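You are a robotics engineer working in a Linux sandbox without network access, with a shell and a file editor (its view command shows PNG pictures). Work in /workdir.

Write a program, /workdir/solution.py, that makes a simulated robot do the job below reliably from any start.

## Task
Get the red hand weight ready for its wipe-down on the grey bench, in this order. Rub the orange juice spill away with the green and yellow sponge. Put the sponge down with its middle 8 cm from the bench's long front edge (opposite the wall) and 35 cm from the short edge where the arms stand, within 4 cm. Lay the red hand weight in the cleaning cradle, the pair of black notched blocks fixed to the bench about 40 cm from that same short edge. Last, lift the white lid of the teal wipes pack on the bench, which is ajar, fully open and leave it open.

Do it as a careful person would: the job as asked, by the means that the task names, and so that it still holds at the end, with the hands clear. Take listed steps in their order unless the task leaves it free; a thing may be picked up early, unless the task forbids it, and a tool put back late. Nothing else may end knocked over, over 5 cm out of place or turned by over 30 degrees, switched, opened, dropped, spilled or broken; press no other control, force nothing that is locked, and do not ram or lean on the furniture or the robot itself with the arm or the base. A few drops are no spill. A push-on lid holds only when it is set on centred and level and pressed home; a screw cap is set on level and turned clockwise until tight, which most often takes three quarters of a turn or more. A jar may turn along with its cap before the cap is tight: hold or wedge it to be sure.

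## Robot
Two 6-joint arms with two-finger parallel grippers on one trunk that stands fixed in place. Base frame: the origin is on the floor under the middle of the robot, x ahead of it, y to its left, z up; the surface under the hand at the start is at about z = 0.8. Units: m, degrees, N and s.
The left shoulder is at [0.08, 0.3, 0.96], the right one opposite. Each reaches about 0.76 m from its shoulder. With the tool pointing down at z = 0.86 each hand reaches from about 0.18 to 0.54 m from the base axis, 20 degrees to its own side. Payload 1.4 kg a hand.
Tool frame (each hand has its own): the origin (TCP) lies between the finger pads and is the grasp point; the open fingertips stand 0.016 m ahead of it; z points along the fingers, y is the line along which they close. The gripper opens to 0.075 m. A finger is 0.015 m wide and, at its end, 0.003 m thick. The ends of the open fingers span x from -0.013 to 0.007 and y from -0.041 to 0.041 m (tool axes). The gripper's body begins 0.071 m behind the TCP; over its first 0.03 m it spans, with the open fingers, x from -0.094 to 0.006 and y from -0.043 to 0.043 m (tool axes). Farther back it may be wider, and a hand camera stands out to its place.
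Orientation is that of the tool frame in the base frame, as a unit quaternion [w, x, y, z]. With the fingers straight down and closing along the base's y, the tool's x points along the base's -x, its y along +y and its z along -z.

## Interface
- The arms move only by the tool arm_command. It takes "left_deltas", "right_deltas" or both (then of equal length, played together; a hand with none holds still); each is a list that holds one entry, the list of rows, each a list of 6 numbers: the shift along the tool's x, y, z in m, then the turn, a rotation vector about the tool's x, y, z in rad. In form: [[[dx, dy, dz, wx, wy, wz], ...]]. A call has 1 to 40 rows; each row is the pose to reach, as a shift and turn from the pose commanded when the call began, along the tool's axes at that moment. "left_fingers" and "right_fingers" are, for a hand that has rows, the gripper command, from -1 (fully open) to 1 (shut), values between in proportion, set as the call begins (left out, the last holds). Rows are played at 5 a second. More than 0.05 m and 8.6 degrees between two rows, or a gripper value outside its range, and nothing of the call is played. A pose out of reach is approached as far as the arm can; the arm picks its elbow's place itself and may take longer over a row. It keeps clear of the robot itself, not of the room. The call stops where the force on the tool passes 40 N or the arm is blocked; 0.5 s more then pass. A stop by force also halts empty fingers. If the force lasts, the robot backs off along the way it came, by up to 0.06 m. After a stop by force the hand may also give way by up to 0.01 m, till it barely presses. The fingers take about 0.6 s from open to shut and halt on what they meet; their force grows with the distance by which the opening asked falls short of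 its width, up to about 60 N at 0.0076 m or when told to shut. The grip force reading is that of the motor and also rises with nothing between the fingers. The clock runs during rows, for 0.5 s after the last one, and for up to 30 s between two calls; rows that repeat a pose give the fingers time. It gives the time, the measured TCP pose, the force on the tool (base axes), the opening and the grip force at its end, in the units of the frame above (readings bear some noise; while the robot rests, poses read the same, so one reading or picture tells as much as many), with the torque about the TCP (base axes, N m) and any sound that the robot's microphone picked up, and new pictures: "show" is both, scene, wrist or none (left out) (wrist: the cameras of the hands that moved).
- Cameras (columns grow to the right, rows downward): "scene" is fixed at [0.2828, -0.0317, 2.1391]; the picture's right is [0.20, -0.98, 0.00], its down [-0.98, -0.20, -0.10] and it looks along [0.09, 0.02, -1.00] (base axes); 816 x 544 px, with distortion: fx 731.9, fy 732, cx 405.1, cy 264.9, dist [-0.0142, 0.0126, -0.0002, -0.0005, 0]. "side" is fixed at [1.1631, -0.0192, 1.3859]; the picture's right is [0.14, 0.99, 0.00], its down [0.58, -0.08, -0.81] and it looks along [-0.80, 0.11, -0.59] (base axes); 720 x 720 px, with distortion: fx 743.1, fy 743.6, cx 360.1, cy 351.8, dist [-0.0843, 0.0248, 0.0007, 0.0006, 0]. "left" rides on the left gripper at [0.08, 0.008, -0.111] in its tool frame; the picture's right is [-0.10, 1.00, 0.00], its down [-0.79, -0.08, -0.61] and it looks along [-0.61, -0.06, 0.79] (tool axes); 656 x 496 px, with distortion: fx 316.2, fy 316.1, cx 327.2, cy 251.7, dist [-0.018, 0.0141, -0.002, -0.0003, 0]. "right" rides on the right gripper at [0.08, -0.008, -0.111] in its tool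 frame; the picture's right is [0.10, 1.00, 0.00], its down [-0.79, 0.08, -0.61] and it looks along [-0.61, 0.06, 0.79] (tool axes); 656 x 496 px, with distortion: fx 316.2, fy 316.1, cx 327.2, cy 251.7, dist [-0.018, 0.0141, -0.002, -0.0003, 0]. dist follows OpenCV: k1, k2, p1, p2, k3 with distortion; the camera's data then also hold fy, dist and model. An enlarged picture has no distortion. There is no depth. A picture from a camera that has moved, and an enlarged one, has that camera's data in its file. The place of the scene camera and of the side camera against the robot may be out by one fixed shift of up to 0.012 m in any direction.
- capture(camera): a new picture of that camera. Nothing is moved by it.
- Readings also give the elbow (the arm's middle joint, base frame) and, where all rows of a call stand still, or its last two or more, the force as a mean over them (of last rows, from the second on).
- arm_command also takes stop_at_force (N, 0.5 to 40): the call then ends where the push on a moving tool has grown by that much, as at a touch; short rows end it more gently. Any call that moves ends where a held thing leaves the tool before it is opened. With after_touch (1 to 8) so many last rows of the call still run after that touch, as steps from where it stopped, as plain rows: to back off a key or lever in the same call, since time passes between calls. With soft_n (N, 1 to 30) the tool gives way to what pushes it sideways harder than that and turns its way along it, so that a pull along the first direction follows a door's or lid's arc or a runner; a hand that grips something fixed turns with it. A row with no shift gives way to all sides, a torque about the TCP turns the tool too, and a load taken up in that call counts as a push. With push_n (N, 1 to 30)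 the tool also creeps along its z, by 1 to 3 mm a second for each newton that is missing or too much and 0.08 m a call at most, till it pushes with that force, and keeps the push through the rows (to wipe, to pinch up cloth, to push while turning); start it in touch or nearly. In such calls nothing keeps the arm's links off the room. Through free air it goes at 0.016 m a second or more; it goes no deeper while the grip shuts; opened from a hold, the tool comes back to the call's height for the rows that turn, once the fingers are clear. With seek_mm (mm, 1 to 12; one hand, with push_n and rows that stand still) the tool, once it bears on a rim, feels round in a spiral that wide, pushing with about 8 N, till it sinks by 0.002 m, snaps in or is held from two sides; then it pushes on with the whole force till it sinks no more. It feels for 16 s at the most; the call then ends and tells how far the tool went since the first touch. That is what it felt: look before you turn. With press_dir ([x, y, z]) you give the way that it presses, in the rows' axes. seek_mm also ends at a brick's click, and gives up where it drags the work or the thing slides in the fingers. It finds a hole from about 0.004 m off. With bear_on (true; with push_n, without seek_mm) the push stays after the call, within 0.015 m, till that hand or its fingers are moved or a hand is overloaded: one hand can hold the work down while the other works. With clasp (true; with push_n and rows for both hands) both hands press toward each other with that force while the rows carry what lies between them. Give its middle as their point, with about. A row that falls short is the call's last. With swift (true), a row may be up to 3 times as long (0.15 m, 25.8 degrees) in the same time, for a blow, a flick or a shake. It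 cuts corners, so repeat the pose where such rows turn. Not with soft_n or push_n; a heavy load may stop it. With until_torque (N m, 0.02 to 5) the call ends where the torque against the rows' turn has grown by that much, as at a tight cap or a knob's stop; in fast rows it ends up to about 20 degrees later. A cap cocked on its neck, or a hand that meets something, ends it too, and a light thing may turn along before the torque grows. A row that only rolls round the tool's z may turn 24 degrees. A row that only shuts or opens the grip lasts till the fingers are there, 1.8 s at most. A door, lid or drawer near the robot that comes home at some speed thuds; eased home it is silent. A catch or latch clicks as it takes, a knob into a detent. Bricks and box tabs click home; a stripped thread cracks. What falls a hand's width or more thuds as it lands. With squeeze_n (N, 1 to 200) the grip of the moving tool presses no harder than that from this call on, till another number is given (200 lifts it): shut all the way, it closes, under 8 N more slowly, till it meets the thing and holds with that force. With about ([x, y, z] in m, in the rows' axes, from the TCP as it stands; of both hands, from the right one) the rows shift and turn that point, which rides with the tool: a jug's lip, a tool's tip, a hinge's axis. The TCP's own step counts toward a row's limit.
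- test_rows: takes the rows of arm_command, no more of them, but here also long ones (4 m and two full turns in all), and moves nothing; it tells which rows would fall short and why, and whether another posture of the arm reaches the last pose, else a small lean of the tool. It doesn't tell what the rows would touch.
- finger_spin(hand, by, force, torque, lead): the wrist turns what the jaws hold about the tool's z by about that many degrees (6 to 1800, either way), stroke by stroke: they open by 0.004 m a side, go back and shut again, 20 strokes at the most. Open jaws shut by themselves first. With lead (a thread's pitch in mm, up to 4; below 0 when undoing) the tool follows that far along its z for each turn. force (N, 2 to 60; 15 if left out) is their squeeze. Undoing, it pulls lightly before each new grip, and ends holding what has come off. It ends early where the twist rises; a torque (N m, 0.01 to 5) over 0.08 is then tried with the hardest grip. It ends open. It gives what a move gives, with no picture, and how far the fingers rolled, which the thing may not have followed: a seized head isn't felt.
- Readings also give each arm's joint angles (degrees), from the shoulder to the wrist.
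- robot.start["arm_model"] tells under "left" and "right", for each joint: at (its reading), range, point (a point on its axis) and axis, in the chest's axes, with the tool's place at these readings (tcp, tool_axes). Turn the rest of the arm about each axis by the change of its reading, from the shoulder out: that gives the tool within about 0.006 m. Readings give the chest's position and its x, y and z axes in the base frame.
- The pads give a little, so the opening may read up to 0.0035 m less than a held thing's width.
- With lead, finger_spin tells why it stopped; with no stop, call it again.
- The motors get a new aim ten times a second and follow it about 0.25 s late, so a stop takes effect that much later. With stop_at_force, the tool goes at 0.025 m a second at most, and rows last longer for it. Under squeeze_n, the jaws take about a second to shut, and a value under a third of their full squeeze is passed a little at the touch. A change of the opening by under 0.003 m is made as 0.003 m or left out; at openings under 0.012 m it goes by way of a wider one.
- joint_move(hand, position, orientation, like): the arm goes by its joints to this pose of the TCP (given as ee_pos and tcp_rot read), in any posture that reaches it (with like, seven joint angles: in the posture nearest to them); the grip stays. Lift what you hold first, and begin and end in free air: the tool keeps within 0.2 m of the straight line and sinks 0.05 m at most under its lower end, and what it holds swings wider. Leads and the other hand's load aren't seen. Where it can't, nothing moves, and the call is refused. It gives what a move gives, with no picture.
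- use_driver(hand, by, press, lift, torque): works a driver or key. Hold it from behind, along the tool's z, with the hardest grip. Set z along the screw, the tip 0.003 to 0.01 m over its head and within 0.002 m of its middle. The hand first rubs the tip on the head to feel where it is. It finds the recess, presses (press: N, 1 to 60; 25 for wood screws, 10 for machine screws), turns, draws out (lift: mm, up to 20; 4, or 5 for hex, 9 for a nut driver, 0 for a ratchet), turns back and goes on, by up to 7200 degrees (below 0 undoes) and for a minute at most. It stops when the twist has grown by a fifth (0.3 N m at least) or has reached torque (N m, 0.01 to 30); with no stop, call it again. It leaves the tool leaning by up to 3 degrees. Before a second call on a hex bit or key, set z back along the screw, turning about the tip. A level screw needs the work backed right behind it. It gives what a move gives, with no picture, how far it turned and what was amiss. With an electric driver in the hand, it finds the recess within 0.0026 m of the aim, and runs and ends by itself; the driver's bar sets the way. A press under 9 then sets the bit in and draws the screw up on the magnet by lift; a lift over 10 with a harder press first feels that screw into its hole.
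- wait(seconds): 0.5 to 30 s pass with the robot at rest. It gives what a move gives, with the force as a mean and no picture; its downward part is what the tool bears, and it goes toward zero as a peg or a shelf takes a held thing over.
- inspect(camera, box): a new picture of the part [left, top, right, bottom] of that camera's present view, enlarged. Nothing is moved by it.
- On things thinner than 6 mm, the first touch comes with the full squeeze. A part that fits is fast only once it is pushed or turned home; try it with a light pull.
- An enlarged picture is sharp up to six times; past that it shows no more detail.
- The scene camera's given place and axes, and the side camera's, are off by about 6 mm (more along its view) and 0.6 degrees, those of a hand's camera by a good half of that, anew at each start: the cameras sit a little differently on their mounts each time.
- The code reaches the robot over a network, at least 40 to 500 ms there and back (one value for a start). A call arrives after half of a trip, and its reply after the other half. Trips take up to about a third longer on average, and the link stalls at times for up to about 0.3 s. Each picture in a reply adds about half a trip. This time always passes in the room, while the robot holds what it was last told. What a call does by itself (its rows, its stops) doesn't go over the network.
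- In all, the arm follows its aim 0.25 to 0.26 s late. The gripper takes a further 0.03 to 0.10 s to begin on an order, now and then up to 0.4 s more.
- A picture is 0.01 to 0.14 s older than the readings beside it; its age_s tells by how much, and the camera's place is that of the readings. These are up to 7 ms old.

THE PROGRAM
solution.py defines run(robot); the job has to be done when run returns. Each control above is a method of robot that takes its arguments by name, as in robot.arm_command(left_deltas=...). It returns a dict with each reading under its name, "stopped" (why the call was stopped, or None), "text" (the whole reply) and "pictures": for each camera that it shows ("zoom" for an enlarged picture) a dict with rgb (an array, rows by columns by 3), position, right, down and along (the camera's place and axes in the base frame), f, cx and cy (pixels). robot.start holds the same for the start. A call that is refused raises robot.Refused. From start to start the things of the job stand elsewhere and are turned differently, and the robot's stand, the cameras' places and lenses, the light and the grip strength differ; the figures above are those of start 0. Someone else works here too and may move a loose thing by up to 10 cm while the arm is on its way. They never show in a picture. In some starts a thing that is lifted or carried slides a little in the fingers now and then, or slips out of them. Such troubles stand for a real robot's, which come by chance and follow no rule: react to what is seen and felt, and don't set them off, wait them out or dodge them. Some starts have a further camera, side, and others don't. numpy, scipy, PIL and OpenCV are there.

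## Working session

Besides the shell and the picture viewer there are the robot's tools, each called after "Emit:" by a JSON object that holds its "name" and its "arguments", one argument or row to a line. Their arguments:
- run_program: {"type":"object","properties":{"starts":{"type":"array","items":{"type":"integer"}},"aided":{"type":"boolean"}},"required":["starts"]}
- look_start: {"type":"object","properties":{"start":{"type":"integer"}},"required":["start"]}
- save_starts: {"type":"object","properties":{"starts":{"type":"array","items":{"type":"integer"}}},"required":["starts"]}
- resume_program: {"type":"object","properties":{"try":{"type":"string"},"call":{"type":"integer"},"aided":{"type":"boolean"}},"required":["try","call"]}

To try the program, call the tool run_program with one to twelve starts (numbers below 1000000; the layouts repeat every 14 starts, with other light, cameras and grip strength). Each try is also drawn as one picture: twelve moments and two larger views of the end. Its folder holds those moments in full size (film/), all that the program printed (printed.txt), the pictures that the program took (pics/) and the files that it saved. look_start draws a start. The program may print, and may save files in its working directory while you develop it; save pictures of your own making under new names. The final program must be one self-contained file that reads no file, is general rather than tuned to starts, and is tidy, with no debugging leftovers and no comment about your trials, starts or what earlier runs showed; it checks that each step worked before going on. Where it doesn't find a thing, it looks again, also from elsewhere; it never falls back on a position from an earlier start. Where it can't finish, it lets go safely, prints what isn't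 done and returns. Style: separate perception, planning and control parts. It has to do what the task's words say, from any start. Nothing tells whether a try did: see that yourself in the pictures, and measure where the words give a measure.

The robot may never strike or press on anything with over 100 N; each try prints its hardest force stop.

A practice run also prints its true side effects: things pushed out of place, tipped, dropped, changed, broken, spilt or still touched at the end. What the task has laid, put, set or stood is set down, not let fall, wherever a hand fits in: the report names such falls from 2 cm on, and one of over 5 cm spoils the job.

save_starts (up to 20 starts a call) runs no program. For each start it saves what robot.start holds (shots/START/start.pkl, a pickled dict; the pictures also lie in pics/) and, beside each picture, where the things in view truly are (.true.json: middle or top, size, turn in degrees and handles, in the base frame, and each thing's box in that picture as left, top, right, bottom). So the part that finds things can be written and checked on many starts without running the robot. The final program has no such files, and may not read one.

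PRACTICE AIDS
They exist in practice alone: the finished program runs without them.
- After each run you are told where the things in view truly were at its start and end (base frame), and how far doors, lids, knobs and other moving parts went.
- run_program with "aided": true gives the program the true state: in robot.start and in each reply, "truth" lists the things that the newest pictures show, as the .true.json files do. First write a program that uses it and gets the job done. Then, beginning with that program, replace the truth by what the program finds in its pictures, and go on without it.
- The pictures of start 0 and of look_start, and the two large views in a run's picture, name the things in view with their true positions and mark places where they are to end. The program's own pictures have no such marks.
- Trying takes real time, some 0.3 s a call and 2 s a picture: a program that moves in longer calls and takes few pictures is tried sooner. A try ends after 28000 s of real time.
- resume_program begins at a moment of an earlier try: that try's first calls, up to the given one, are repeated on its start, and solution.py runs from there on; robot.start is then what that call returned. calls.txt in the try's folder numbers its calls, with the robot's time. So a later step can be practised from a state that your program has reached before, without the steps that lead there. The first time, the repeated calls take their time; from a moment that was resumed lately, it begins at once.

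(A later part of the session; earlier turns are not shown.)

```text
truly, parts that move: bench wipes pack lid turns from 0 (shut) to 150 (open) degrees: 30 at the start, 30 to 150 on the way, 150 at the end; dial turns from 0 (shut) to 355 (open) degrees: 0 at the start, 0 to 0 on the way, 0 at the end; right bench drawer slides from 0 (shut) to 360 (open) mm: 0 at the start, 0 to 0 on the way, 0 at the end; middle bench drawer slides from 0 (shut) to 360 (open) mm: 0 at the start, 0 to 0 on the way, 0 at the end; kitchen scale tare button slides from 0 (shut) to 2 (open) mm: -0 at the start, -0 to -0 on the way, -0 at the end
.8 -0.7 -0.5]
   [44] slide p [0.646 0.11  0.823] F [6.9, -7.3, 5.8] w 0.0376 g 7.6 off [-0.7 -8.   0. ] [-0.5 -0.6 -0.7]
   [45] slide p [0.642 0.113 0.823] F [4.8, -6.3, 5.2] w 0.0376 g 7.6 off [ 1.3 -5.7 -0.2] [-0.6 -0.5 -0.3]
   [47] look_for_spill clean
   [48] check_landed p [0.669 0.239 0.828] F [-3.3, -0.2, 4.9] w 0.0374 g 6.8 off [ 1.4 -0.3  4.8] [ 0.1 -0.7  0.2] q [-9. 53. 68. 16. -6.  1.]
   [53] survey sponge T([0.694, 0.245, 0.816] yaw 176) weight T([0.409, 0.125, 0.826] yaw 69) pack T([0.487, -0.078, 0.8] yaw 90) cradle T([0.74, -0.091, 0.8] yaw 90) goal [0.685 0.237]
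   [54] look_for_spill clean
[54|143s] cradle_weight
[54|143s] bring_weight right .
   [58] misplacement (array([ 6.2, 17.8,  0.8]), array([-1. , -3.4,  0.4])) tips [[-49.0, 22.1, 78.7], [-48.6, -36.4, 66.2]]
   [58] sight err [ 6.2 17.8  0.8] [-1.  -3.4  0.4] mount [  78.7   -6.5 -105.4] bias [0. 0. 0. 0. 0. 0.]
   [63] misplacement (array([-2.2,  0.9, -0.9]), array([-0.5, -0. ,  0.6])) tips [[-28.2, 22.0, 40.2], [-28.5, -36.6, 27.4]]
   [63] sight err [ 4.  18.7 -0.1] [-1.4 -3.4  0.9] mount [  78.7   -6.6 -105.2] bias [-0.2 -0.7  0.3 -0.3  0.   0.1]
   [63] approach Plan(0.67 t35 l12) q [ 43.  49.  74.  28. -26. -13.] tilt 37
   [67] grasp p [0.407 0.124 0.828] F [-1.8, -3.9, 0.3] w 0.0292 g 56.6 off [-2.   0.8  0.8] [0.3 0.5 0.2]
   [68] check_landed p [ 0.738 -0.094  0.829] F [5.7, 0.4, 0.8] w 0.0292 g 55.6 off [-0.8 -1.7 -2. ] [ 0.5  0.9 -0.8] q [ 13.  70.  48.   9. -25. -77.]
   [69] measure_overhang -0.0024223281558680854
   [74] survey sponge T([0.694, 0.245, 0.816] yaw 176) weight T([0.741, -0.092, 0.826] yaw 89) pack T([0.487, -0.078, 0.8] yaw 90) cradle T([0.74, -0.091, 0.8] yaw 90) goal [0.685 0.237]
   [75] look_for_spill clean
[75|195s] open_lid
   [79] misplacement (array([ 9.7, -4.2, -2.9]), array([ 0.1,  0.3, -0. ])) tips [[0.9, 94.5, 93.9], [0.9, 94.5, 93.9]]
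   [79] sight err [13.7 14.5 -3. ] [-1.3 -3.1  0.9] mount [  78.7   -6.6 -105.2] bias [0. 0. 0. 0. 0. 0.]
   [83] misplacement (array([-0. , -0.8, -0.3]), array([0.1, 0.1, 0.3])) tips [[-0.6, 94.1, 97.0], [-0.6, 94.1, 97.0]]
   [83] sight err [13.7 13.7 -3.3] [-1.2 -3.   1.2] mount [  78.7   -6.6 -105.2] bias [ 0.1 -0.3  0.   0.2  0.6  0. ]
   [93] survey sponge T([0.694, 0.245, 0.816] yaw 176) weight T([0.741, -0.092, 0.826] yaw 89) pack T([0.491, -0.078, 0.8] yaw 89) cradle T([0.74, -0.091, 0.8] yaw 90) goal [0.685 0.237]
   [94] look_for_spill clean
   [95] measure_lid 150.0
All done.
calls 95 real 528

start 17: the program ran to its end; ended at 148 s after 64 calls; force stops 0; side effects: none; picture: runs/021_start17/film.png
truly, at the start (base frame, m): sponge middle [0.618, 0.23, 0.816]; hand weight middle [0.376, 0.136, 0.826], turned -28.0 degrees; right cleaning cradle top [0.68, -0.11, 0.804], turned 90.0 degrees; bench wipes pack lid middle [0.437, -0.095, 0.873], turned to 30.0 degrees (shut 0.0, open 150.0); dial middle [0.48, -0.38, 0.848], turned to 0.0 degrees (shut 0.0, open 355.0); kitchen timer middle [0.48, -0.38, 0.817], turned -180.0 degrees; paper cup middle [0.36, -0.38, 0.856], turned 90.0 degrees; wet wipe middle [0.43, -0.095, 0.834], its own corners [[0.448, -0.015, 0.833], [0.412, -0.015, 0.834], [0.412, -0.175, 0.834], [0.448, -0.175, 0.833]], 39% lying open; wipes pack middle [0.43, -0.095, 0.823], turned 180.0 degrees; kitchen scale tare button middle [0.745, -0.264, 0.819], slid to -0.0 (shut 0.0, open 0.002); kitchen scale middle [0.8, -0.35, 0.809], turned 180.0 degrees; right bench drawer middle [0.577, 0.12, 0.66], slid to 0.0 (shut 0.0, open 0.36)
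truly, at the end (base frame, m): sponge middle [0.631, 0.21, 0.816]; cleaning bench top top [0.98, -0.09, 0.8], turned 90.0 degrees; hand weight middle [0.676, -0.117, 0.833], turned -2.0 degrees; right cleaning cradle top [0.68, -0.11, 0.804], turned 90.0 degrees; bench wipes pack lid middle [0.506, -0.095, 0.865], turned to 150.0 degrees (shut 0.0, open 150.0); paper cup middle [0.36, -0.38, 0.856], turned 90.0 degrees; dial middle [0.48, -0.38, 0.848], turned to 0.0 degrees (shut 0.0, open 355.0); kitchen timer middle [0.48, -0.38, 0.817], turned -180.0 degrees; wet wipe middle [0.434, -0.095, 0.834], its own corners [[0.452, -0.015, 0.833], [0.416, -0.015, 0.834], [0.415, -0.175, 0.834], [0.451, -0.175, 0.833]], 39% lying open; wipes pack middle [0.434, -0.095, 0.823], turned 179.0 degrees
truly, parts that move: bench wipes pack lid turns from 0 (shut) to 150 (open) degrees: 30 at the start, 30 to 150 on the way, 150 at the end; dial turns from 0 (shut) to 355 (open) degrees: 0 at the start, 0 to 0 on the way, 0 at the end; kitchen scale tare button slides from 0 (shut) to 2 (open) mm: -0 at the start, -0 to -0 on the way, -0 at the end; right bench drawer slides from 0 (shut) to 360 (open) mm: 0 at the start, 0 to 0 on the way, 0 at the end
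wipe left 4
   [17] check_landed p [0.649 0.148 0.822] F [2.7, 0.3, 3.9] w 0.039 g 6.4 off [-1.1 -0.8 -1.5] [ 0.1  0.1 -0.1] q [-7. 58. 62. 22. 36. 34.]
   [18] slide p [0.647 0.147 0.82 ] F [-11.3, -0.8, 3.3] w 0.039 g 6.3 off [-2.9 -1.4 -3. ] [0.1 0.8 0.3]
   [19] slide p [0.66  0.127 0.821] F [-6.1, -0.9, 4.0] w 0.039 g 6.4 off [-2.6 -1.5 -2.4] [0.2 0.8 0.1]
   [20] slide p [0.634 0.168 0.82 ] F [-13.1, -1.0, 4.7] w 0.039 g 6.1 off [-3.  -0.3 -3.4] [0.1 0.9 0.3]
   [22] look_for_spill clean
   [23] check_landed p [0.609 0.215 0.824] F [-7.3, 0.9, 4.0] w 0.039 g 6.3 off [0.1 0.4 1.3] [-0.2 -0.1  0.1] q [-9. 39. 99. -6. -1. -3.]
   [28] survey sponge T([0.633, 0.211, 0.816] yaw 171) weight T([0.378, 0.137, 0.826] yaw 62) pack T([0.432, -0.097, 0.8] yaw 90) cradle T([0.68, -0.111, 0.8] yaw 90) goal [0.631 0.211]
   [29] look_for_spill clean
[29|73s] cradle_weight
[29|73s] bring_weight right .
   [33] misplacement (array([-0.6,  1.9,  4. ]), array([ 0.7, -3. ,  1.9])) tips [[-50.8, 21.8, 80.3], [-50.7, -37.0, 68.1]]
   [33] sight err [-0.6  1.9  4. ] [ 0.7 -3.   1.9] mount [  82.4   -2.8 -110.8] bias [0. 0. 0. 0. 0. 0.]
   [36] misplacement (array([-0.1, -1.8,  0. ]), array([-0.2, -0.2,  0.2])) tips [[-26.5, 21.7, 42.6], [-26.7, -37.2, 30.4]]
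   [36] sight err [-0.7  0.   4.1] [ 0.5 -3.1  2.1] mount [  82.4   -2.8 -110.8] bias [ 0.   0.   0.  -0.2 -0.4  0. ]
   [36] approach Plan(0.80 t35 l12) q [ 48.  49.  76.  24. -18.  -2.] tilt 37
   [40] grasp p [0.379 0.136 0.827] F [4.1, 3.8, 0.7] w 0.0286 g 58.3 off [ 1.  -0.1 -0.9] [-0.1 -0.1 -0.1]
   [41] check_landed p [ 0.678 -0.112  0.829] F [1.4, 0.5, -2.2] w 0.0286 g 58.0 off [-1.8 -0.3 -2.2] [ 0.5  1.3 -0.8] q [ 14.  64.  52.  25. -25. -74.]
   [42] measure_overhang -0.0062399748818176455
   [47] survey sponge T([0.633, 0.211, 0.816] yaw 171) weight T([0.682, -0.116, 0.826] yaw 88) pack T([0.432, -0.097, 0.8] yaw 90) cradle T([0.68, -0.111, 0.8] yaw 90) goal [0.631 0.211]
   [48] look_for_spill clean
[48|116s] open_lid
   [52] misplacement (array([ 4.2, -0.9, -6.7]), array([-0.1,  0.4,  0.3])) tips [[-1.4, 94.5, 96.0], [-1.4, 94.5, 96.0]]
   [52] sight err [ 3.5 -0.9 -2.6] [ 0.4 -2.8  2.4] mount [  82.4   -2.8 -110.8] bias [0. 0. 0. 0. 0. 0.]
   [62] survey sponge T([0.633, 0.211, 0.816] yaw 171) weight T([0.682, -0.116, 0.826] yaw 88) pack T([0.435, -0.097, 0.8] yaw 89) cradle T([0.68, -0.111, 0.8] yaw 90) goal [0.631 0.211]
   [63] look_for_spill clean
   [64] measure_lid 150.0
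All done.
calls 64 real 352

start 18: the program ran to its end; ended at 130 s after 70 calls; force stops 0; side effects: none; picture: runs/021_start18/film.png
truly, at the start (base frame, m): sponge middle [0.647, 0.221, 0.816]; hand weight middle [0.416, 0.17, 0.826], turned -59.0 degrees; right cleaning cradle top [0.68, -0.11, 0.804], turned 90.0 degrees; bench wipes pack lid middle [0.437, -0.095, 0.873], turned to 30.0 degrees (shut 0.0, open 150.0); dial middle [0.48, -0.38, 0.848], turned to 0.0 degrees (shut 0.0, open 355.0); kitchen timer middle [0.48, -0.38, 0.817], turned -180.0 degrees; paper cup middle [0.36, -0.38, 0.856], turned 90.0 degrees; wet wipe middle [0.43, -0.095, 0.834], its own corners [[0.448, -0.015, 0.833], [0.412, -0.015, 0.834], [0.412, -0.175, 0.834], [0.448, -0.175, 0.833]], 39% lying open; wipes pack middle [0.43, -0.095, 0.823], turned 180.0 degrees; kitchen scale tare button middle [0.745, -0.264, 0.819], slid to -0.0 (shut 0.0, open 0.002); kitchen scale middle [0.8, -0.35, 0.809], turned 180.0 degrees; right bench drawer middle [0.577, 0.12, 0.66], slid to 0.0 (shut 0.0, open 0.36)
truly, at the end (base frame, m): sponge middle [0.629, 0.21, 0.816]; hand weight middle [0.678, -0.109, 0.833], turned 0.0 degrees; right cleaning cradle top [0.68, -0.11, 0.804], turned 90.0 degrees; bench wipes pack lid middle [0.505, -0.095, 0.865], turned to 150.0 degrees (shut 0.0, open 150.0); paper cup middle [0.36, -0.38, 0.856], turned 90.0 degrees; dial middle [0.48, -0.38, 0.848], turned to 0.0 degrees (shut 0.0, open 355.0); kitchen timer middle [0.48, -0.38, 0.817], turned -180.0 degrees; wet wipe middle [0.433, -0.095, 0.834], its own corners [[0.45, -0.015, 0.833], [0.414, -0.015, 0.834], [0.415, -0.175, 0.834], [0.451, -0.175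, 0.833]], 41% lying open; wipes pack middle [0.433, -0.095, 0.823], turned -180.0 degrees
truly, parts that move: bench wipes pack lid turns from 0 (shut) to 150 (open) degrees: 30 at the start, 30 to 150 on the way, 150 at the end; dial turns from 0 (shut) to 355 (open) degrees: 0 at the start, 0 to 0 on the way, 0 at the end; kitchen scale tare button slides from 0 (shut) to 2 (open) mm: -0 at the start, -0 to -0 on the way, -0 at the end; right bench drawer slides from 0 (shut) to 360 (open) mm: 0 at the start, 0 to 0 on the way, 0 at the end

   [22] slide p [0.634 0.166 0.823] F [-1.9, -1.8, 3.7] w 0.0391 g 6.5 off [-0.1 -3.1  0.3] [-0.5 -0.  -0.3]
   [23] slide p [0.597 0.181 0.822] F [-8.1, -0.9, 4.7] w 0.0391 g 7.0 off [ 1.1 -3.6 -0.8] [-1.1  0.2 -0.2]
   [25] look_for_spill clean
   [26] check_landed p [0.615 0.218 0.826] F [-4.0, 0.8, 2.7] w 0.0391 g 6.3 off [ 2.7 -1.8  2.9] [ 0.2 -0.7 -0.1] q [-8. 53. 64. 33.  7. 11.]
   [31] survey sponge T([0.627, 0.214, 0.816] yaw 159) weight T([0.412, 0.173, 0.826] yaw 31) pack T([0.427, -0.097, 0.8] yaw 90) cradle T([0.678, -0.109, 0.8] yaw 90) goal [0.625 0.215]
   [32] look_for_spill clean
[32|66s] cradle_weight
[32|66s] bring_weight right .
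   [36] misplacement (array([ -0.6, -14. , -10. ]), array([-4.4,  1.2, -1.2])) tips [[-52.3, 20.0, 78.5], [-52.2, -38.4, 65.9]]
   [36] sight err [ -0.6 -14.  -10. ] [-4.4  1.2 -1.2] mount [  73.9   -8.7 -102.2] bias [0. 0. 0. 0. 0. 0.]
   [39] misplacement (array([-0.6,  1.8, -1.7]), array([-0.3, -0.1, -0.1])) tips [[-25.9, 19.9, 43.2], [-26.0, -38.6, 30.8]]
   [39] sight err [ -1.3 -12.3 -11.8] [-4.7  1.1 -1.2] mount [  73.9   -8.7 -102.2] bias [ 0.   0.   0.  -0.4  0.   0. ]
   [39] approach Plan(0.80 t35 l12) q [52. 53. 68. 18.  1. 25.] tilt 37
   [42] grasp p [0.412 0.172 0.829] F [-5.1, -6.3, 0.0] w 0.0289 g 57.1 off [ 1.2 -0.1  1.7] [ 0.3 -0.2  0. ]
   [43] check_landed p [ 0.684 -0.108  0.849] F [8.2, 1.7, 1.1] w 0.0282 g 56.5 off [ 6.5  3.1 17.9] [ 1.1 -2.3  0.5] q [ 14.  59.  60.  14. -31. -75.]
   [44] measure_overhang 0.0002143482840374529
   [49] survey sponge T([0.627, 0.214, 0.816] yaw 159) weight T([0.68, -0.108, 0.826] yaw 89) pack T([0.427, -0.096, 0.8] yaw 90) cradle T([0.678, -0.109, 0.8] yaw 90) goal [0.625 0.215]
   [50] look_for_spill clean
[50|101s] open_lid
   [54] misplacement (array([13.1,  3.8, -2.6]), array([ 0.8,  0.4, -1. ])) tips [[-1.9, 94.4, 95.4], [-1.9, 94.4, 95.4]]
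   [54] sight err [ 11.9  -8.4 -14.3] [-3.9  1.6 -2.2] mount [  73.9   -8.7 -102.2] bias [0. 0. 0. 0. 0. 0.]
   [57] misplacement (array([ 1.1, -1.7,  2. ]), array([0.3, 0.4, 0.6])) tips [[-0.9, 93.3, 98.8], [-0.9, 93.3, 98.8]]
   [57] sight err [ 13.  -10.1 -12.3] [-3.7  2.  -1.5] mount [  73.9   -8.7 -102.2] bias [ 0.3  0.   0.3 -0.2  0.5  0. ]
   [68] survey sponge T([0.627, 0.214, 0.816] yaw 159) weight T([0.68, -0.108, 0.826] yaw 89) pack T([0.429, -0.097, 0.8] yaw 90) cradle T([0.678, -0.109, 0.8] yaw 90) goal [0.625 0.215]
   [69] look_for_spill clean
   [70] measure_lid 150.0
All done.
calls 70 real 317

start 19: the program ran to its end; ended at 168 s after 88 calls; force stops 0; side effects: none; picture: runs/021_start19/film.png
truly, at the start (base frame, m): sponge middle [0.603, 0.294, 0.816]; hand weight middle [0.416, 0.213, 0.826], turned -108.0 degrees; right cleaning cradle top [0.73, -0.06, 0.804], turned 90.0 degrees; bench wipes pack lid middle [0.487, -0.045, 0.873], turned to 30.0 degrees (shut 0.0, open 150.0); paper cup middle [0.41, -0.33, 0.856], turned 90.0 degrees; dial middle [0.53, -0.33, 0.848], turned to 0.0 degrees (shut 0.0, open 355.0); kitchen timer middle [0.53, -0.33, 0.817], turned -180.0 degrees; wet wipe middle [0.48, -0.045, 0.834], its own corners [[0.498, 0.035, 0.833], [0.462, 0.035, 0.834], [0.462, -0.125, 0.834], [0.498, -0.125, 0.833]], 39% lying open; wipes pack middle [0.48, -0.045, 0.823], turned 180.0 degrees; right bench drawer middle [0.627, 0.17, 0.66], slid to 0.0 (shut 0.0, open 0.36)
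truly, at the end (base frame, m): sponge middle [0.68, 0.262, 0.816]; hand weight middle [0.73, -0.058, 0.832], turned 180.0 degrees; right cleaning cradle top [0.73, -0.06, 0.804], turned 90.0 degrees; bench wipes pack lid middle [0.555, -0.045, 0.865], turned to 150.0 degrees (shut 0.0, open 150.0); paper cup middle [0.41, -0.33, 0.856], turned 90.0 degrees; dial middle [0.53, -0.33, 0.848], turned to 0.0 degrees (shut 0.0, open 355.0); kitchen timer middle [0.53, -0.33, 0.817], turned -180.0 degrees; wet wipe middle [0.482, -0.045, 0.834], its own corners [[0.5, 0.035, 0.833], [0.464, 0.035, 0.834], [0.465, -0.125, 0.834], [0.501, -0.125, 0.833]], 40% lying open; wipes pack middle [0.482, -0.045, 0.823], turned -180.0 degrees
truly, parts that move: bench wipes pack lid turns from 0 (shut) to 150 (open) degrees: 30 at the start, 30 to 150 on the way, 150 at the end; dial turns from 0 (shut) to 355 (open) degrees: 0 at the start, 0 to 0 on the way, 0 at the end; right bench drawer slides from 0 (shut) to 360 (open) mm: 0 at the start, 0 to 0 on the way, 0 at the end; middle bench drawer slides from 0 (shut) to 360 (open) mm: 0 at the start, 0 to 0 on the way, 0 at the end; kitchen scale tare button slides from 0 (shut) to 2 (open) mm: -0 at the start, -0 to -0 on the way, -0 at the end
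   0.6 -0.4]
   [39] slide p [0.66  0.241 0.82 ] F [-9.8, -1.5, 2.1] w 0.0389 g 6.0 off [-2.5 -3.2 -3.4] [-0.2  0.2 -0.2]
   [40] slide p [0.625 0.25  0.82 ] F [-3.1, -2.5, 3.8] w 0.0389 g 5.8 off [-4.2 -2.2 -3.3] [-0.2  0.2 -0.4]
   [42] look_for_spill clean
   [43] check_landed p [0.651 0.28  0.823] F [1.3, -1.0, 3.7] w 0.0389 g 5.2 off [-2.3 -2.4  0.5] [-0.1 -0.1 -0.1] q [-5. 52. 72. 13. -4.  0.]
   [48] survey sponge T([0.676, 0.283, 0.816] yaw 179) weight T([0.396, 0.2, 0.826] yaw 74) pack T([0.474, -0.028, 0.8] yaw 90) cradle T([0.724, -0.043, 0.8] yaw 90) goal [0.673 0.282]
   [49] look_for_spill clean
[49|100s] cradle_weight
[49|100s] bring_weight right .
   [53] misplacement (array([-5.6,  7.4, -5.1]), array([-1.8,  1.2, -0.8])) tips [[-52.1, 34.1, 69.3], [-52.0, -25.5, 75.5]]
   [53] sight err [-5.6  7.4 -5.1] [-1.8  1.2 -0.8] mount [  83.4   -9.7 -113.1] bias [0. 0. 0. 0. 0. 0.]
   [56] misplacement (array([-1. ,  0.9, -0.3]), array([-0.3, -0. ,  0.2])) tips [[-27.4, 29.3, 38.5], [-27.6, -30.6, 38.4]]
   [56] sight err [-6.7  8.2 -5.4] [-2.1  1.2 -0.6] mount [  83.4   -9.7 -113.1] bias [ 0.   0.4 -0.7  0.   0.   0. ]
   [56] approach Plan(0.64 t35 l0) q [ 53.  59.  56.  30. -13. -18.] tilt 35
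   [61] grasp p [0.394 0.202 0.829] F [-5.0, -5.8, 0.7] w 0.0292 g 58.8 off [-1.9  2.4  1.8] [ 0.4 -0.3  0.2]
   [62] check_landed p [ 0.725 -0.042  0.838] F [7.6, 3.1, 1.4] w 0.0292 g 58.7 off [2.1 2.1 7.2] [ 0.1 -1.2  0.3] q [ 19.  71.  50.   1. -21. -76.]
   [63] measure_overhang 0.0019471734949072436
   [68] survey sponge T([0.676, 0.283, 0.816] yaw 179) weight T([0.726, -0.04, 0.826] yaw 90) pack T([0.474, -0.028, 0.8] yaw 90) cradle T([0.724, -0.043, 0.8] yaw 90) goal [0.673 0.282]
   [69] look_for_spill clean
[69|138s] open_lid
   [73] misplacement (array([10.7,  6.8, -6.3]), array([ 1. , -0.1, -0.6])) tips [[0.3, 94.9, 97.1], [0.3, 94.9, 97.1]]
   [73] sight err [  4.   15.  -11.7] [-1.2  1.1 -1.2] mount [  83.4   -9.7 -113.1] bias [0. 0. 0. 0. 0. 0.]
   [76] misplacement (array([ 0.8, -1.7,  0.3]), array([ 0.3, -0. ,  0.5])) tips [[-0.4, 93.5, 98.3], [-0.4, 93.5, 98.3]]
   [76] sight err [  4.8  13.3 -11.4] [-0.9  1.1 -0.6] mount [  83.4   -9.7 -113.1] bias [0.  0.  0.1 0.  0.  0. ]
   [86] survey sponge T([0.676, 0.283, 0.816] yaw 179) weight T([0.726, -0.04, 0.826] yaw 90) pack T([0.476, -0.028, 0.8] yaw 90) cradle T([0.724, -0.043, 0.8] yaw 90) goal [0.673 0.282]
   [87] look_for_spill clean
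   [88] measure_lid 150.0
All done.
calls 88 real 371

start 20: the program ran to its end; ended at 197 s after 101 calls; force stops 0; side effects: none; picture: runs/021_start20/film.png
truly, at the start (base frame, m): sponge middle [0.673, 0.244, 0.816]; hand weight middle [0.431, 0.118, 0.826], turned 36.0 degrees; right cleaning cradle top [0.73, -0.11, 0.804], turned 90.0 degrees; bench wipes pack lid middle [0.487, -0.095, 0.873], turned to 30.0 degrees (shut 0.0, open 150.0); paper cup middle [0.41, -0.38, 0.856], turned 90.0 degrees; dial middle [0.53, -0.38, 0.848], turned to 0.0 degrees (shut 0.0, open 355.0); kitchen timer middle [0.53, -0.38, 0.817], turned -180.0 degrees; wet wipe middle [0.48, -0.095, 0.834], its own corners [[0.498, -0.015, 0.833], [0.462, -0.015, 0.834], [0.462, -0.175, 0.834], [0.498, -0.175, 0.833]], 39% lying open; wipes pack middle [0.48, -0.095, 0.823], turned 180.0 degrees; right bench drawer middle [0.627, 0.12, 0.66], slid to 0.0 (shut 0.0, open 0.36)
truly, at the end (base frame, m): sponge middle [0.688, 0.215, 0.816]; hand weight middle [0.73, -0.099, 0.832], turned 180.0 degrees; right cleaning cradle top [0.73, -0.11, 0.804], turned 90.0 degrees; bench wipes pack lid middle [0.556, -0.095, 0.865], turned to 150.0 degrees (shut 0.0, open 150.0); paper cup middle [0.41, -0.38, 0.856], turned 90.0 degrees; dial middle [0.53, -0.38, 0.848], turned to 0.0 degrees (shut 0.0, open 355.0); kitchen timer middle [0.53, -0.38, 0.817], turned -180.0 degrees; wet wipe middle [0.483, -0.095, 0.834], its own corners [[0.501, -0.015, 0.833], [0.465, -0.015, 0.834], [0.466, -0.175, 0.834], [0.502, -0.175, 0.833]], 39% lying open; wipes pack middle [0.483, -0.095, 0.823], turned -180.0 degrees
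truly, parts that move: bench wipes pack lid turns from 0 (shut) to 150 (open) degrees: 30 at the start, 30 to 150 on the way, 150 at the end; dial turns from 0 (shut) to 355 (open) degrees: 0 at the start, 0 to 0 on the way, 0 at the end; right bench drawer slides from 0 (shut) to 360 (open) mm: 0 at the start, 0 to 0 on the way, 0 at the end; middle bench drawer slides from 0 (shut) to 360 (open) mm: 0 at the start, 0 to 0 on the way, 0 at the end; kitchen scale tare button slides from 0 (shut) to 2 (open) mm: -0 at the start, -0 to -0 on the way, -0 at the end
[ 0.3  1.  -0.1]
   [46] slide p [0.627 0.117 0.819] F [-8.0, -1.6, 5.8] w 0.0376 g 7.7 off [-2.7 -1.8 -3.9] [ 0.3  1.2 -0.4]
   [47] slide p [0.623 0.12  0.819] F [-7.3, -0.6, 5.2] w 0.0376 g 7.3 off [-1.6 -2.1 -3.8] [ 0.   0.7 -0.2]
   [49] look_for_spill clean
   [50] check_landed p [0.655 0.229 0.829] F [-6.5, 1.5, 4.7] w 0.0374 g 6.4 off [ 2.8 -3.   5.9] [-0.1 -0.7 -0. ] q [-10.  48.  81.   0.  -6.  -1.]
   [55] survey sponge T([0.684, 0.233, 0.816] yaw 175) weight T([0.425, 0.134, 0.826] yaw 126) pack T([0.475, -0.082, 0.8] yaw 90) cradle T([0.724, -0.095, 0.8] yaw 90) goal [0.674 0.23 ]
   [56] look_for_spill clean
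[56|120s] cradle_weight
[56|120s] bring_weight right .
   [60] misplacement (array([-3.2,  8.6,  0.8]), array([-0.5,  1.1, -0.9])) tips [[-30.3, 43.6, 78.7], [-30.2, -13.4, 97.2]]
   [60] sight err [-3.2  8.6  0.8] [-0.5  1.1 -0.9] mount [  83.8   -6.6 -110.2] bias [0. 0. 0. 0. 0. 0.]
   [63] misplacement (array([-1.3, -0.6, -1.5]), array([-0.1,  0.2,  0.2])) tips [[-7.2, 42.0, 31.2], [-7.2, -15.1, 49.5]]
   [63] sight err [-4.4  8.  -0.6] [-0.6  1.3 -0.7] mount [  83.8   -6.6 -110.2] bias [ 0.  -0.2  0.3  0.   0.2  0. ]
   [63] approach Plan(0.65 t10 l-18) q [ 52.  55.  60.  43.  -4. -76.] tilt 21
   [70] grasp p [0.425 0.134 0.827] F [2.1, 2.3, 2.7] w 0.0288 g 57.8 off [ 0.3  0.7 -1.1] [-0.  -0.2  0.3]
   [72] check_landed p [ 0.721 -0.097  0.835] F [9.4, 1.8, 1.8] w 0.0282 g 58.2 off [-0.8 -2.2  3.4] [-0.7  0.2 -0.3] q [ 19.  68.  52.  13.  24. 102.]
   [73] measure_overhang None
   [78] survey sponge T([0.684, 0.233, 0.816] yaw 175) weight T([0.729, -0.084, 0.826] yaw 89) pack T([0.475, -0.082, 0.8] yaw 89) cradle T([0.724, -0.095, 0.8] yaw 90) goal [0.674 0.23 ]
   [79] look_for_spill clean
[79|164s] open_lid
   [83] misplacement (array([ 8. ,  6.7, -3.6]), array([ 0.9, -0.5, -1.2])) tips [[0.3, 94.9, 91.1], [0.3, 94.9, 91.1]]
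   [83] sight err [ 3.6 14.7 -4.2] [ 0.3  0.9 -1.9] mount [  83.8   -6.6 -110.2] bias [0. 0. 0. 0. 0. 0.]
   [87] misplacement (array([ 0.9, -0.5, -1. ]), array([ 0.1, -0.1,  0.4])) tips [[0.1, 93.6, 98.5], [0.1, 93.6, 98.5]]
   [87] sight err [ 4.6 14.3 -5.1] [ 0.4  0.7 -1.5] mount [  83.8   -6.6 -110.2] bias [ 0.  -0.5 -0.4  0.9  0.2 -0.3]
   [99] survey sponge T([0.684, 0.233, 0.816] yaw 175) weight T([0.729, -0.084, 0.826] yaw 89) pack T([0.478, -0.082, 0.8] yaw 90) cradle T([0.724, -0.095, 0.8] yaw 90) goal [0.674 0.23 ]
   [100] look_for_spill clean
   [101] measure_lid 150.0
All done.
calls 101 real 460

start 21: the program ran to its end; ended at 129 s after 69 calls; force stops 0; side effects: none; picture: runs/021_start21/film.png
truly, at the start (base frame, m): sponge middle [0.47, 0.136, 0.816]; hand weight middle [0.362, 0.151, 0.826], turned -174.0 degrees; right cleaning cradle top [0.68, -0.11, 0.804], turned 90.0 degrees; bench wipes pack lid middle [0.437, -0.095, 0.873], turned to 30.0 degrees (shut 0.0, open 150.0); dial middle [0.48, -0.38, 0.848], turned to 0.0 degrees (shut 0.0, open 355.0); kitchen timer middle [0.48, -0.38, 0.817], turned -180.0 degrees; paper cup middle [0.36, -0.38, 0.856], turned 90.0 degrees; wet wipe middle [0.43, -0.095, 0.834], its own corners [[0.448, -0.015, 0.833], [0.412, -0.015, 0.834], [0.412, -0.175, 0.834], [0.448, -0.175, 0.833]], 39% lying open; wipes pack middle [0.43, -0.095, 0.823], turned 180.0 degrees; kitchen scale tare button middle [0.745, -0.264, 0.819], slid to -0.0 (shut 0.0, open 0.002); kitchen scale middle [0.8, -0.35, 0.809], turned 180.0 degrees; right bench drawer middle [0.577, 0.12, 0.66], slid to 0.0 (shut 0.0, open 0.36)
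truly, at the end (base frame, m): sponge middle [0.629, 0.218, 0.816]; hand weight middle [0.679, -0.107, 0.833], turned 179.0 degrees; right cleaning cradle top [0.68, -0.11, 0.804], turned 90.0 degrees; bench wipes pack lid middle [0.503, -0.095, 0.865], turned to 150.0 degrees (shut 0.0, open 150.0); paper cup middle [0.36, -0.38, 0.856], turned 90.0 degrees; dial middle [0.48, -0.38, 0.848], turned to 0.0 degrees (shut 0.0, open 355.0); kitchen timer middle [0.48, -0.38, 0.817], turned -180.0 degrees; wet wipe middle [0.43, -0.095, 0.834], its own corners [[0.448, -0.015, 0.833], [0.412, -0.015, 0.834], [0.412, -0.175, 0.834], [0.448, -0.175, 0.833]], 39% lying open; wipes pack middle [0.43, -0.095, 0.823], turned 180.0 degrees
truly, parts that move: bench wipes pack lid turns from 0 (shut) to 150 (open) degrees: 30 at the start, 30 to 150 on the way, 150 at the end; dial turns from 0 (shut) to 355 (open) degrees: 0 at the start, 0 to 0 on the way, 0 at the end; kitchen scale tare button slides from 0 (shut) to 2 (open) mm: -0 at the start, -0 to -0 on the way, -0 at the end; right bench drawer slides from 0 (shut) to 360 (open) mm: 0 at the start, 0 to 0 on the way, 0 at the end; middle bench drawer slides from 0 (shut) to 360 (open) mm: 0 at the start, 0 to 0 on the way, 0 at the end
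1.4] [-0.6 -0.1  0.1]
   [20] slide p [0.609 0.188 0.822] F [2.5, -3.9, 4.2] w 0.0389 g 5.3 off [ 0.9  0.8 -0.9] [-0.2  0.   0.1]
   [21] slide p [0.59  0.188 0.821] F [5.3, -4.5, 2.9] w 0.0389 g 5.5 off [ 0.6 -1.3 -1.8] [-0.4 -0.3  0.2]
   [23] look_for_spill clean
   [24] check_landed p [0.611 0.227 0.825] F [-2.9, 0.8, 3.1] w 0.0389 g 5.0 off [0.1 1.4 2.2] [ 0.2 -0.3 -0. ] q [-8. 50. 71. 27.  1. -0.]
   [29] survey sponge T([0.63, 0.229, 0.816] yaw 169) weight T([0.36, 0.158, 0.826] yaw 97) pack T([0.431, -0.091, 0.8] yaw 90) cradle T([0.683, -0.104, 0.8] yaw 90) goal [0.626 0.224]
   [30] look_for_spill clean
[30|65s] cradle_weight
[30|65s] bring_weight right .
   [34] misplacement (array([ 5.5,  0.9, -6.5]), array([-2.9, -1.4,  2.2])) tips [[-50.6, 23.7, 77.6], [-50.6, -35.9, 71.7]]
   [34] sight err [ 5.5  0.9 -6.5] [-2.9 -1.4  2.2] mount [  85.1   -7.8 -112. ] bias [0. 0. 0. 0. 0. 0.]
   [37] misplacement (array([ 0.1, -1.1, -2.2]), array([-0. ,  0.1,  0.1])) tips [[-26.2, 20.5, 44.3], [-26.2, -38.2, 32.1]]
   [37] sight err [ 5.6 -0.3 -8.7] [-2.9 -1.4  2.3] mount [  85.1   -7.8 -112. ] bias [ 0.   0.2 -0.   0.  -0.1  0. ]
   [37] approach Plan(0.79 t35 l12) q [ 49.  57.  57.  45. -35. -35.] tilt 37
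   [41] grasp p [0.36  0.157 0.826] F [5.1, 4.2, 1.8] w 0.0292 g 56.1 off [-0.6  0.3 -2.1] [0.1 0.2 0.1]
   [42] check_landed p [ 0.684 -0.108  0.83 ] F [-0.7, -0.4, -1.6] w 0.0292 g 55.8 off [ 2.6 -2.6 -1.4] [-0.3 -0.5 -0.4] q [ 14.  60.  59.  17. -27. -73.]
   [43] measure_overhang 0.003444146587812981
   [48] survey sponge T([0.63, 0.229, 0.816] yaw 169) weight T([0.687, -0.102, 0.826] yaw 89) pack T([0.431, -0.091, 0.8] yaw 90) cradle T([0.683, -0.104, 0.8] yaw 90) goal [0.626 0.224]
   [49] look_for_spill clean
[49|101s] open_lid
   [53] misplacement (array([13.5, -9.9, -6.7]), array([-0.7,  0. ,  0.9])) tips [[-0.6, 97.1, 94.7], [-0.6, 97.1, 94.7]]
   [53] sight err [ 19.2 -10.1 -15.4] [-3.6 -1.3  3.3] mount [  85.1   -7.8 -112. ] bias [0. 0. 0. 0. 0. 0.]
   [56] misplacement (array([ 1. , -1.8, -0. ]), array([0. , 0.2, 0.3])) tips [[0.1, 93.0, 97.0], [0.1, 93.0, 97.0]]
   [56] sight err [ 20.2 -12.  -15.4] [-3.6 -1.2  3.6] mount [  85.1   -7.8 -112. ] bias [0.1 0.  0.  0.  0.2 0.1]
   [67] survey sponge T([0.63, 0.229, 0.816] yaw 169) weight T([0.687, -0.102, 0.826] yaw 89) pack T([0.431, -0.091, 0.8] yaw 90) cradle T([0.683, -0.104, 0.8] yaw 90) goal [0.626 0.224]
   [68] look_for_spill clean
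   [69] measure_lid 150.0
All done.
calls 69 real 304

start 22: the program ran to its end; ended at 154 s after 80 calls; force stops 0; side effects: none; picture: runs/021_start22/film.png
truly, at the start (base frame, m): sponge middle [0.567, 0.156, 0.816]; hand weight middle [0.384, 0.102, 0.826], turned 23.0 degrees; right cleaning cradle top [0.73, -0.16, 0.804], turned 90.0 degrees; bench wipes pack lid middle [0.487, -0.145, 0.873], turned to 30.0 degrees (shut 0.0, open 150.0); paper cup middle [0.41, -0.43, 0.856], turned 90.0 degrees; wet wipe middle [0.48, -0.145, 0.834], its own corners [[0.498, -0.065, 0.833], [0.462, -0.065, 0.834], [0.462, -0.225, 0.834], [0.498, -0.225, 0.833]], 39% lying open; dial middle [0.53, -0.43, 0.848], turned to 0.0 degrees (shut 0.0, open 355.0); wipes pack middle [0.48, -0.145, 0.823], turned 180.0 degrees; kitchen timer middle [0.53, -0.43, 0.817], turned -180.0 degrees; right bench drawer middle [0.627, 0.07, 0.66], slid to 0.0 (shut 0.0, open 0.36); kitchen scale tare button middle [0.795, -0.314, 0.819], slid to -0.0 (shut 0.0, open 0.002)
truly, at the end (base frame, m): sponge middle [0.682, 0.165, 0.816]; hand weight middle [0.73, -0.157, 0.832], turned -180.0 degrees; right cleaning cradle top [0.73, -0.16, 0.804], turned 90.0 degrees; bench wipes pack lid middle [0.554, -0.145, 0.865], turned to 150.0 degrees (shut 0.0, open 150.0); paper cup middle [0.41, -0.43, 0.856], turned 90.0 degrees; wet wipe middle [0.481, -0.145, 0.834], its own corners [[0.5, -0.065, 0.833], [0.464, -0.065, 0.834], [0.463, -0.225, 0.834], [0.499, -0.225, 0.833]], 39% lying open; wipes pack middle [0.481, -0.145, 0.823], turned 180.0 degrees; dial middle [0.53, -0.43, 0.848], turned to 0.0 degrees (shut 0.0, open 355.0); kitchen timer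 middle [0.53, -0.43, 0.817], turned -180.0 degrees
truly, parts that move: bench wipes pack lid turns from 0 (shut) to 150 (open) degrees: 30 at the start, 30 to 150 on the way, 150 at the end; dial turns from 0 (shut) to 355 (open) degrees: 0 at the start, 0 to 0 on the way, 0 at the end; right bench drawer slides from 0 (shut) to 360 (open) mm: 0 at the start, 0 to 0 on the way, 0 at the end; kitchen scale tare button slides from 0 (shut) to 2 (open) mm: -0 at the start, -0 to -0 on the way, -0 at the end
9 -0.3]
[34|56s] wipe left 4
   [35] check_landed p [0.64  0.124 0.824] F [0.3, -0.3, 5.5] w 0.0372 g 6.3 off [ 1.6 -0.4  1.3] [-0.4 -0.1 -0.5] q [-16.  55.  70.  11.  -3.  -5.]
   [36] slide p [0.641 0.12  0.824] F [5.9, -4.9, 3.1] w 0.0372 g 5.7 off [ 2.4 -4.1  1.3] [-1.  -0.4 -0.3]
   [37] slide p [0.658 0.117 0.824] F [8.7, -5.3, 2.7] w 0.0372 g 6.0 off [ 2.5 -3.3  1.3] [-1.  -0.6 -0.3]
   [38] slide p [0.624 0.126 0.824] F [1.7, -3.3, 2.0] w 0.0372 g 6.5 off [ 2.3 -2.4  0.7] [-1.  -0.5 -0.2]
   [40] look_for_spill clean
   [41] check_landed p [0.653 0.16  0.828] F [1.4, 0.0, 4.1] w 0.0372 g 5.2 off [ 0.9 -0.1  5.4] [-0.2 -0.6 -0.1] q [-12.  55.  69.  11.  -0.  -2.]
   [46] survey sponge T([0.672, 0.16, 0.816] yaw 167) weight T([0.368, 0.045, 0.826] yaw 84) pack T([0.474, -0.15, 0.8] yaw 90) cradle T([0.72, -0.164, 0.8] yaw 90) goal [0.673 0.155]
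   [47] look_for_spill clean
[47|96s] cradle_weight
[47|96s] bring_weight right .
   [51] misplacement (array([-9.5, -5.1,  4.1]), array([2.5, 1.4, 0.1])) tips [[-29.7, 36.5, 84.0], [-29.8, -22.0, 97.2]]
   [51] sight err [-9.5 -5.1  4.1] [2.5 1.4 0.1] mount [  79.6   -5.5 -105.9] bias [0. 0. 0. 0. 0. 0.]
   [55] misplacement (array([-0.9,  0.1, -0.7]), array([-0.1, -0.3, -0.1])) tips [[-6.4, 38.1, 38.8], [-6.4, -20.5, 51.5]]
   [55] sight err [-10.4  -5.    3.3] [ 2.4  1.1 -0. ] mount [  79.1   -5.1 -105.2] bias [ 0.3  0.3 -0.3  0.  -0.1  0.5]
   [55] approach Plan(0.75 t10 l-12) q [ 53.  46.  76.  44.   7. -33.] tilt 16
   [58] grasp p [0.37  0.045 0.83 ] F [-2.0, -1.5, 4.3] w 0.0288 g 56.5 off [2.5 1.2 1.8] [ 0.1 -0.4 -0.2]
   [59] check_landed p [ 0.72  -0.166  0.831] F [-12.0, -3.1, 0.2] w 0.0288 g 57.4 off [ 1.6 -2.  -0.3] [ 0.8  0.4 -0.8] q [13. 68. 48. 21. 21. 99.]
   [60] measure_overhang None
   [65] survey sponge T([0.672, 0.16, 0.816] yaw 167) weight T([0.724, -0.16, 0.826] yaw 90) pack T([0.474, -0.15, 0.8] yaw 90) cradle T([0.72, -0.164, 0.8] yaw 90) goal [0.673 0.155]
   [66] look_for_spill clean
[66|132s] open_lid
   [70] misplacement (array([5.7, 4.1, 0.5]), array([-0.3, -0.3,  0.7])) tips [[-2.9, 91.7, 99.2], [-2.9, 91.7, 99.2]]
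   [70] sight err [-4.7 -0.9  3.8] [2.1 0.8 0.6] mount [  79.1   -5.1 -105.2] bias [0. 0. 0. 0. 0. 0.]
   [78] survey sponge T([0.672, 0.16, 0.816] yaw 167) weight T([0.724, -0.16, 0.826] yaw 90) pack T([0.475, -0.15, 0.8] yaw 89) cradle T([0.72, -0.164, 0.8] yaw 90) goal [0.673 0.155]
   [79] look_for_spill clean
   [80] measure_lid 150.0
All done.
calls 80 real 365

start 23: the program ran to its end; ended at 166 s after 86 calls; force stops 0; side effects: none; picture: runs/021_start23/film.png
truly, at the start (base frame, m): sponge middle [0.386, 0.164, 0.816]; hand weight middle [0.42, 0.05, 0.826], turned 90.0 degrees; right cleaning cradle top [0.68, -0.16, 0.804], turned 90.0 degrees; bench wipes pack lid middle [0.437, -0.145, 0.873], turned to 30.0 degrees (shut 0.0, open 150.0); paper cup middle [0.36, -0.43, 0.856], turned 90.0 degrees; dial middle [0.48, -0.43, 0.848], turned to 0.0 degrees (shut 0.0, open 355.0); kitchen timer middle [0.48, -0.43, 0.817], turned -180.0 degrees; wet wipe middle [0.43, -0.145, 0.834], its own corners [[0.448, -0.065, 0.833], [0.412, -0.065, 0.834], [0.412, -0.225, 0.834], [0.448, -0.225, 0.833]], 39% lying open; wipes pack middle [0.43, -0.145, 0.823], turned 180.0 degrees; kitchen scale tare button middle [0.745, -0.314, 0.819], slid to -0.0 (shut 0.0, open 0.002); right bench drawer middle [0.577, 0.07, 0.66], slid to 0.0 (shut 0.0, open 0.36); kitchen scale middle [0.8, -0.4, 0.809], turned 180.0 degrees
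truly, at the end (base frame, m): sponge middle [0.635, 0.159, 0.816]; hand weight middle [0.68, -0.168, 0.832], turned 180.0 degrees; right cleaning cradle top [0.68, -0.16, 0.804], turned 90.0 degrees; bench wipes pack lid middle [0.505, -0.145, 0.865], turned to 150.0 degrees (shut 0.0, open 150.0); paper cup middle [0.36, -0.43, 0.856], turned 90.0 degrees; wet wipe middle [0.433, -0.145, 0.834], its own corners [[0.451, -0.065, 0.833], [0.416, -0.065, 0.834], [0.415, -0.225, 0.834], [0.451, -0.225, 0.833]], 39% lying open; dial middle [0.48, -0.43, 0.848], turned to 0.0 degrees (shut 0.0, open 355.0); wipes pack middle [0.433, -0.145, 0.823], turned 180.0 degrees; kitchen timer middle [0.48, -0.43, 0.817], turned -180.0 degrees
truly, parts that move: bench wipes pack lid turns from 0 (shut) to 150 (open) degrees: 30 at the start, 30 to 150 on the way, 150 at the end; dial turns from 0 (shut) to 355 (open) degrees: 0 at the start, 0 to 0 on the way, 0 at the end; kitchen scale tare button slides from 0 (shut) to 2 (open) mm: -0 at the start, -0 to -0 on the way, -0 at the end; right bench drawer slides from 0 (shut) to 360 (open) mm: 0 at the start, 0 to 0 on the way, 0 at the end; middle bench drawer slides from 0 (shut) to 360 (open) mm: 0 at the start, 0 to 0 on the way, 0 at the end
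  2.7 -3. ] [ 0.3  0.4 -0. ]
   [39] slide p [0.63  0.125 0.821] F [-8.6, -0.2, 3.6] w 0.0391 g 6.2 off [-1.4  2.9 -2.5] [0.4 0.4 0. ]
   [40] slide p [0.606 0.137 0.82 ] F [-5.5, -0.3, 3.1] w 0.0391 g 6.3 off [-1.3  3.7 -2.6] [0.5 0.4 0.4]
   [42] look_for_spill clean
   [43] check_landed p [0.612 0.169 0.823] F [-7.2, 3.2, 2.5] w 0.0389 g 5.5 off [-1.  -0.5  0.3] [ 0.1  0.  -0.2] q [-14.  51.  69.  24.  -1.  -2.]
   [48] survey sponge T([0.634, 0.163, 0.816] yaw 171) weight T([0.447, 0.075, 0.826] yaw 26) pack T([0.426, -0.141, 0.8] yaw 90) cradle T([0.675, -0.157, 0.8] yaw 90) goal [0.628 0.166]
   [49] look_for_spill clean
[49|104s] cradle_weight
[49|104s] bring_weight right .
   [53] misplacement (array([-8.4,  3.5,  4.3]), array([-0.8, -2.2, -0.3])) tips [[-49.3, 20.2, 82.1], [-49.4, -38.4, 69.4]]
   [53] sight err [-8.4  3.5  4.3] [-0.8 -2.2 -0.3] mount [  80.3   -8.8 -103.7] bias [0. 0. 0. 0. 0. 0.]
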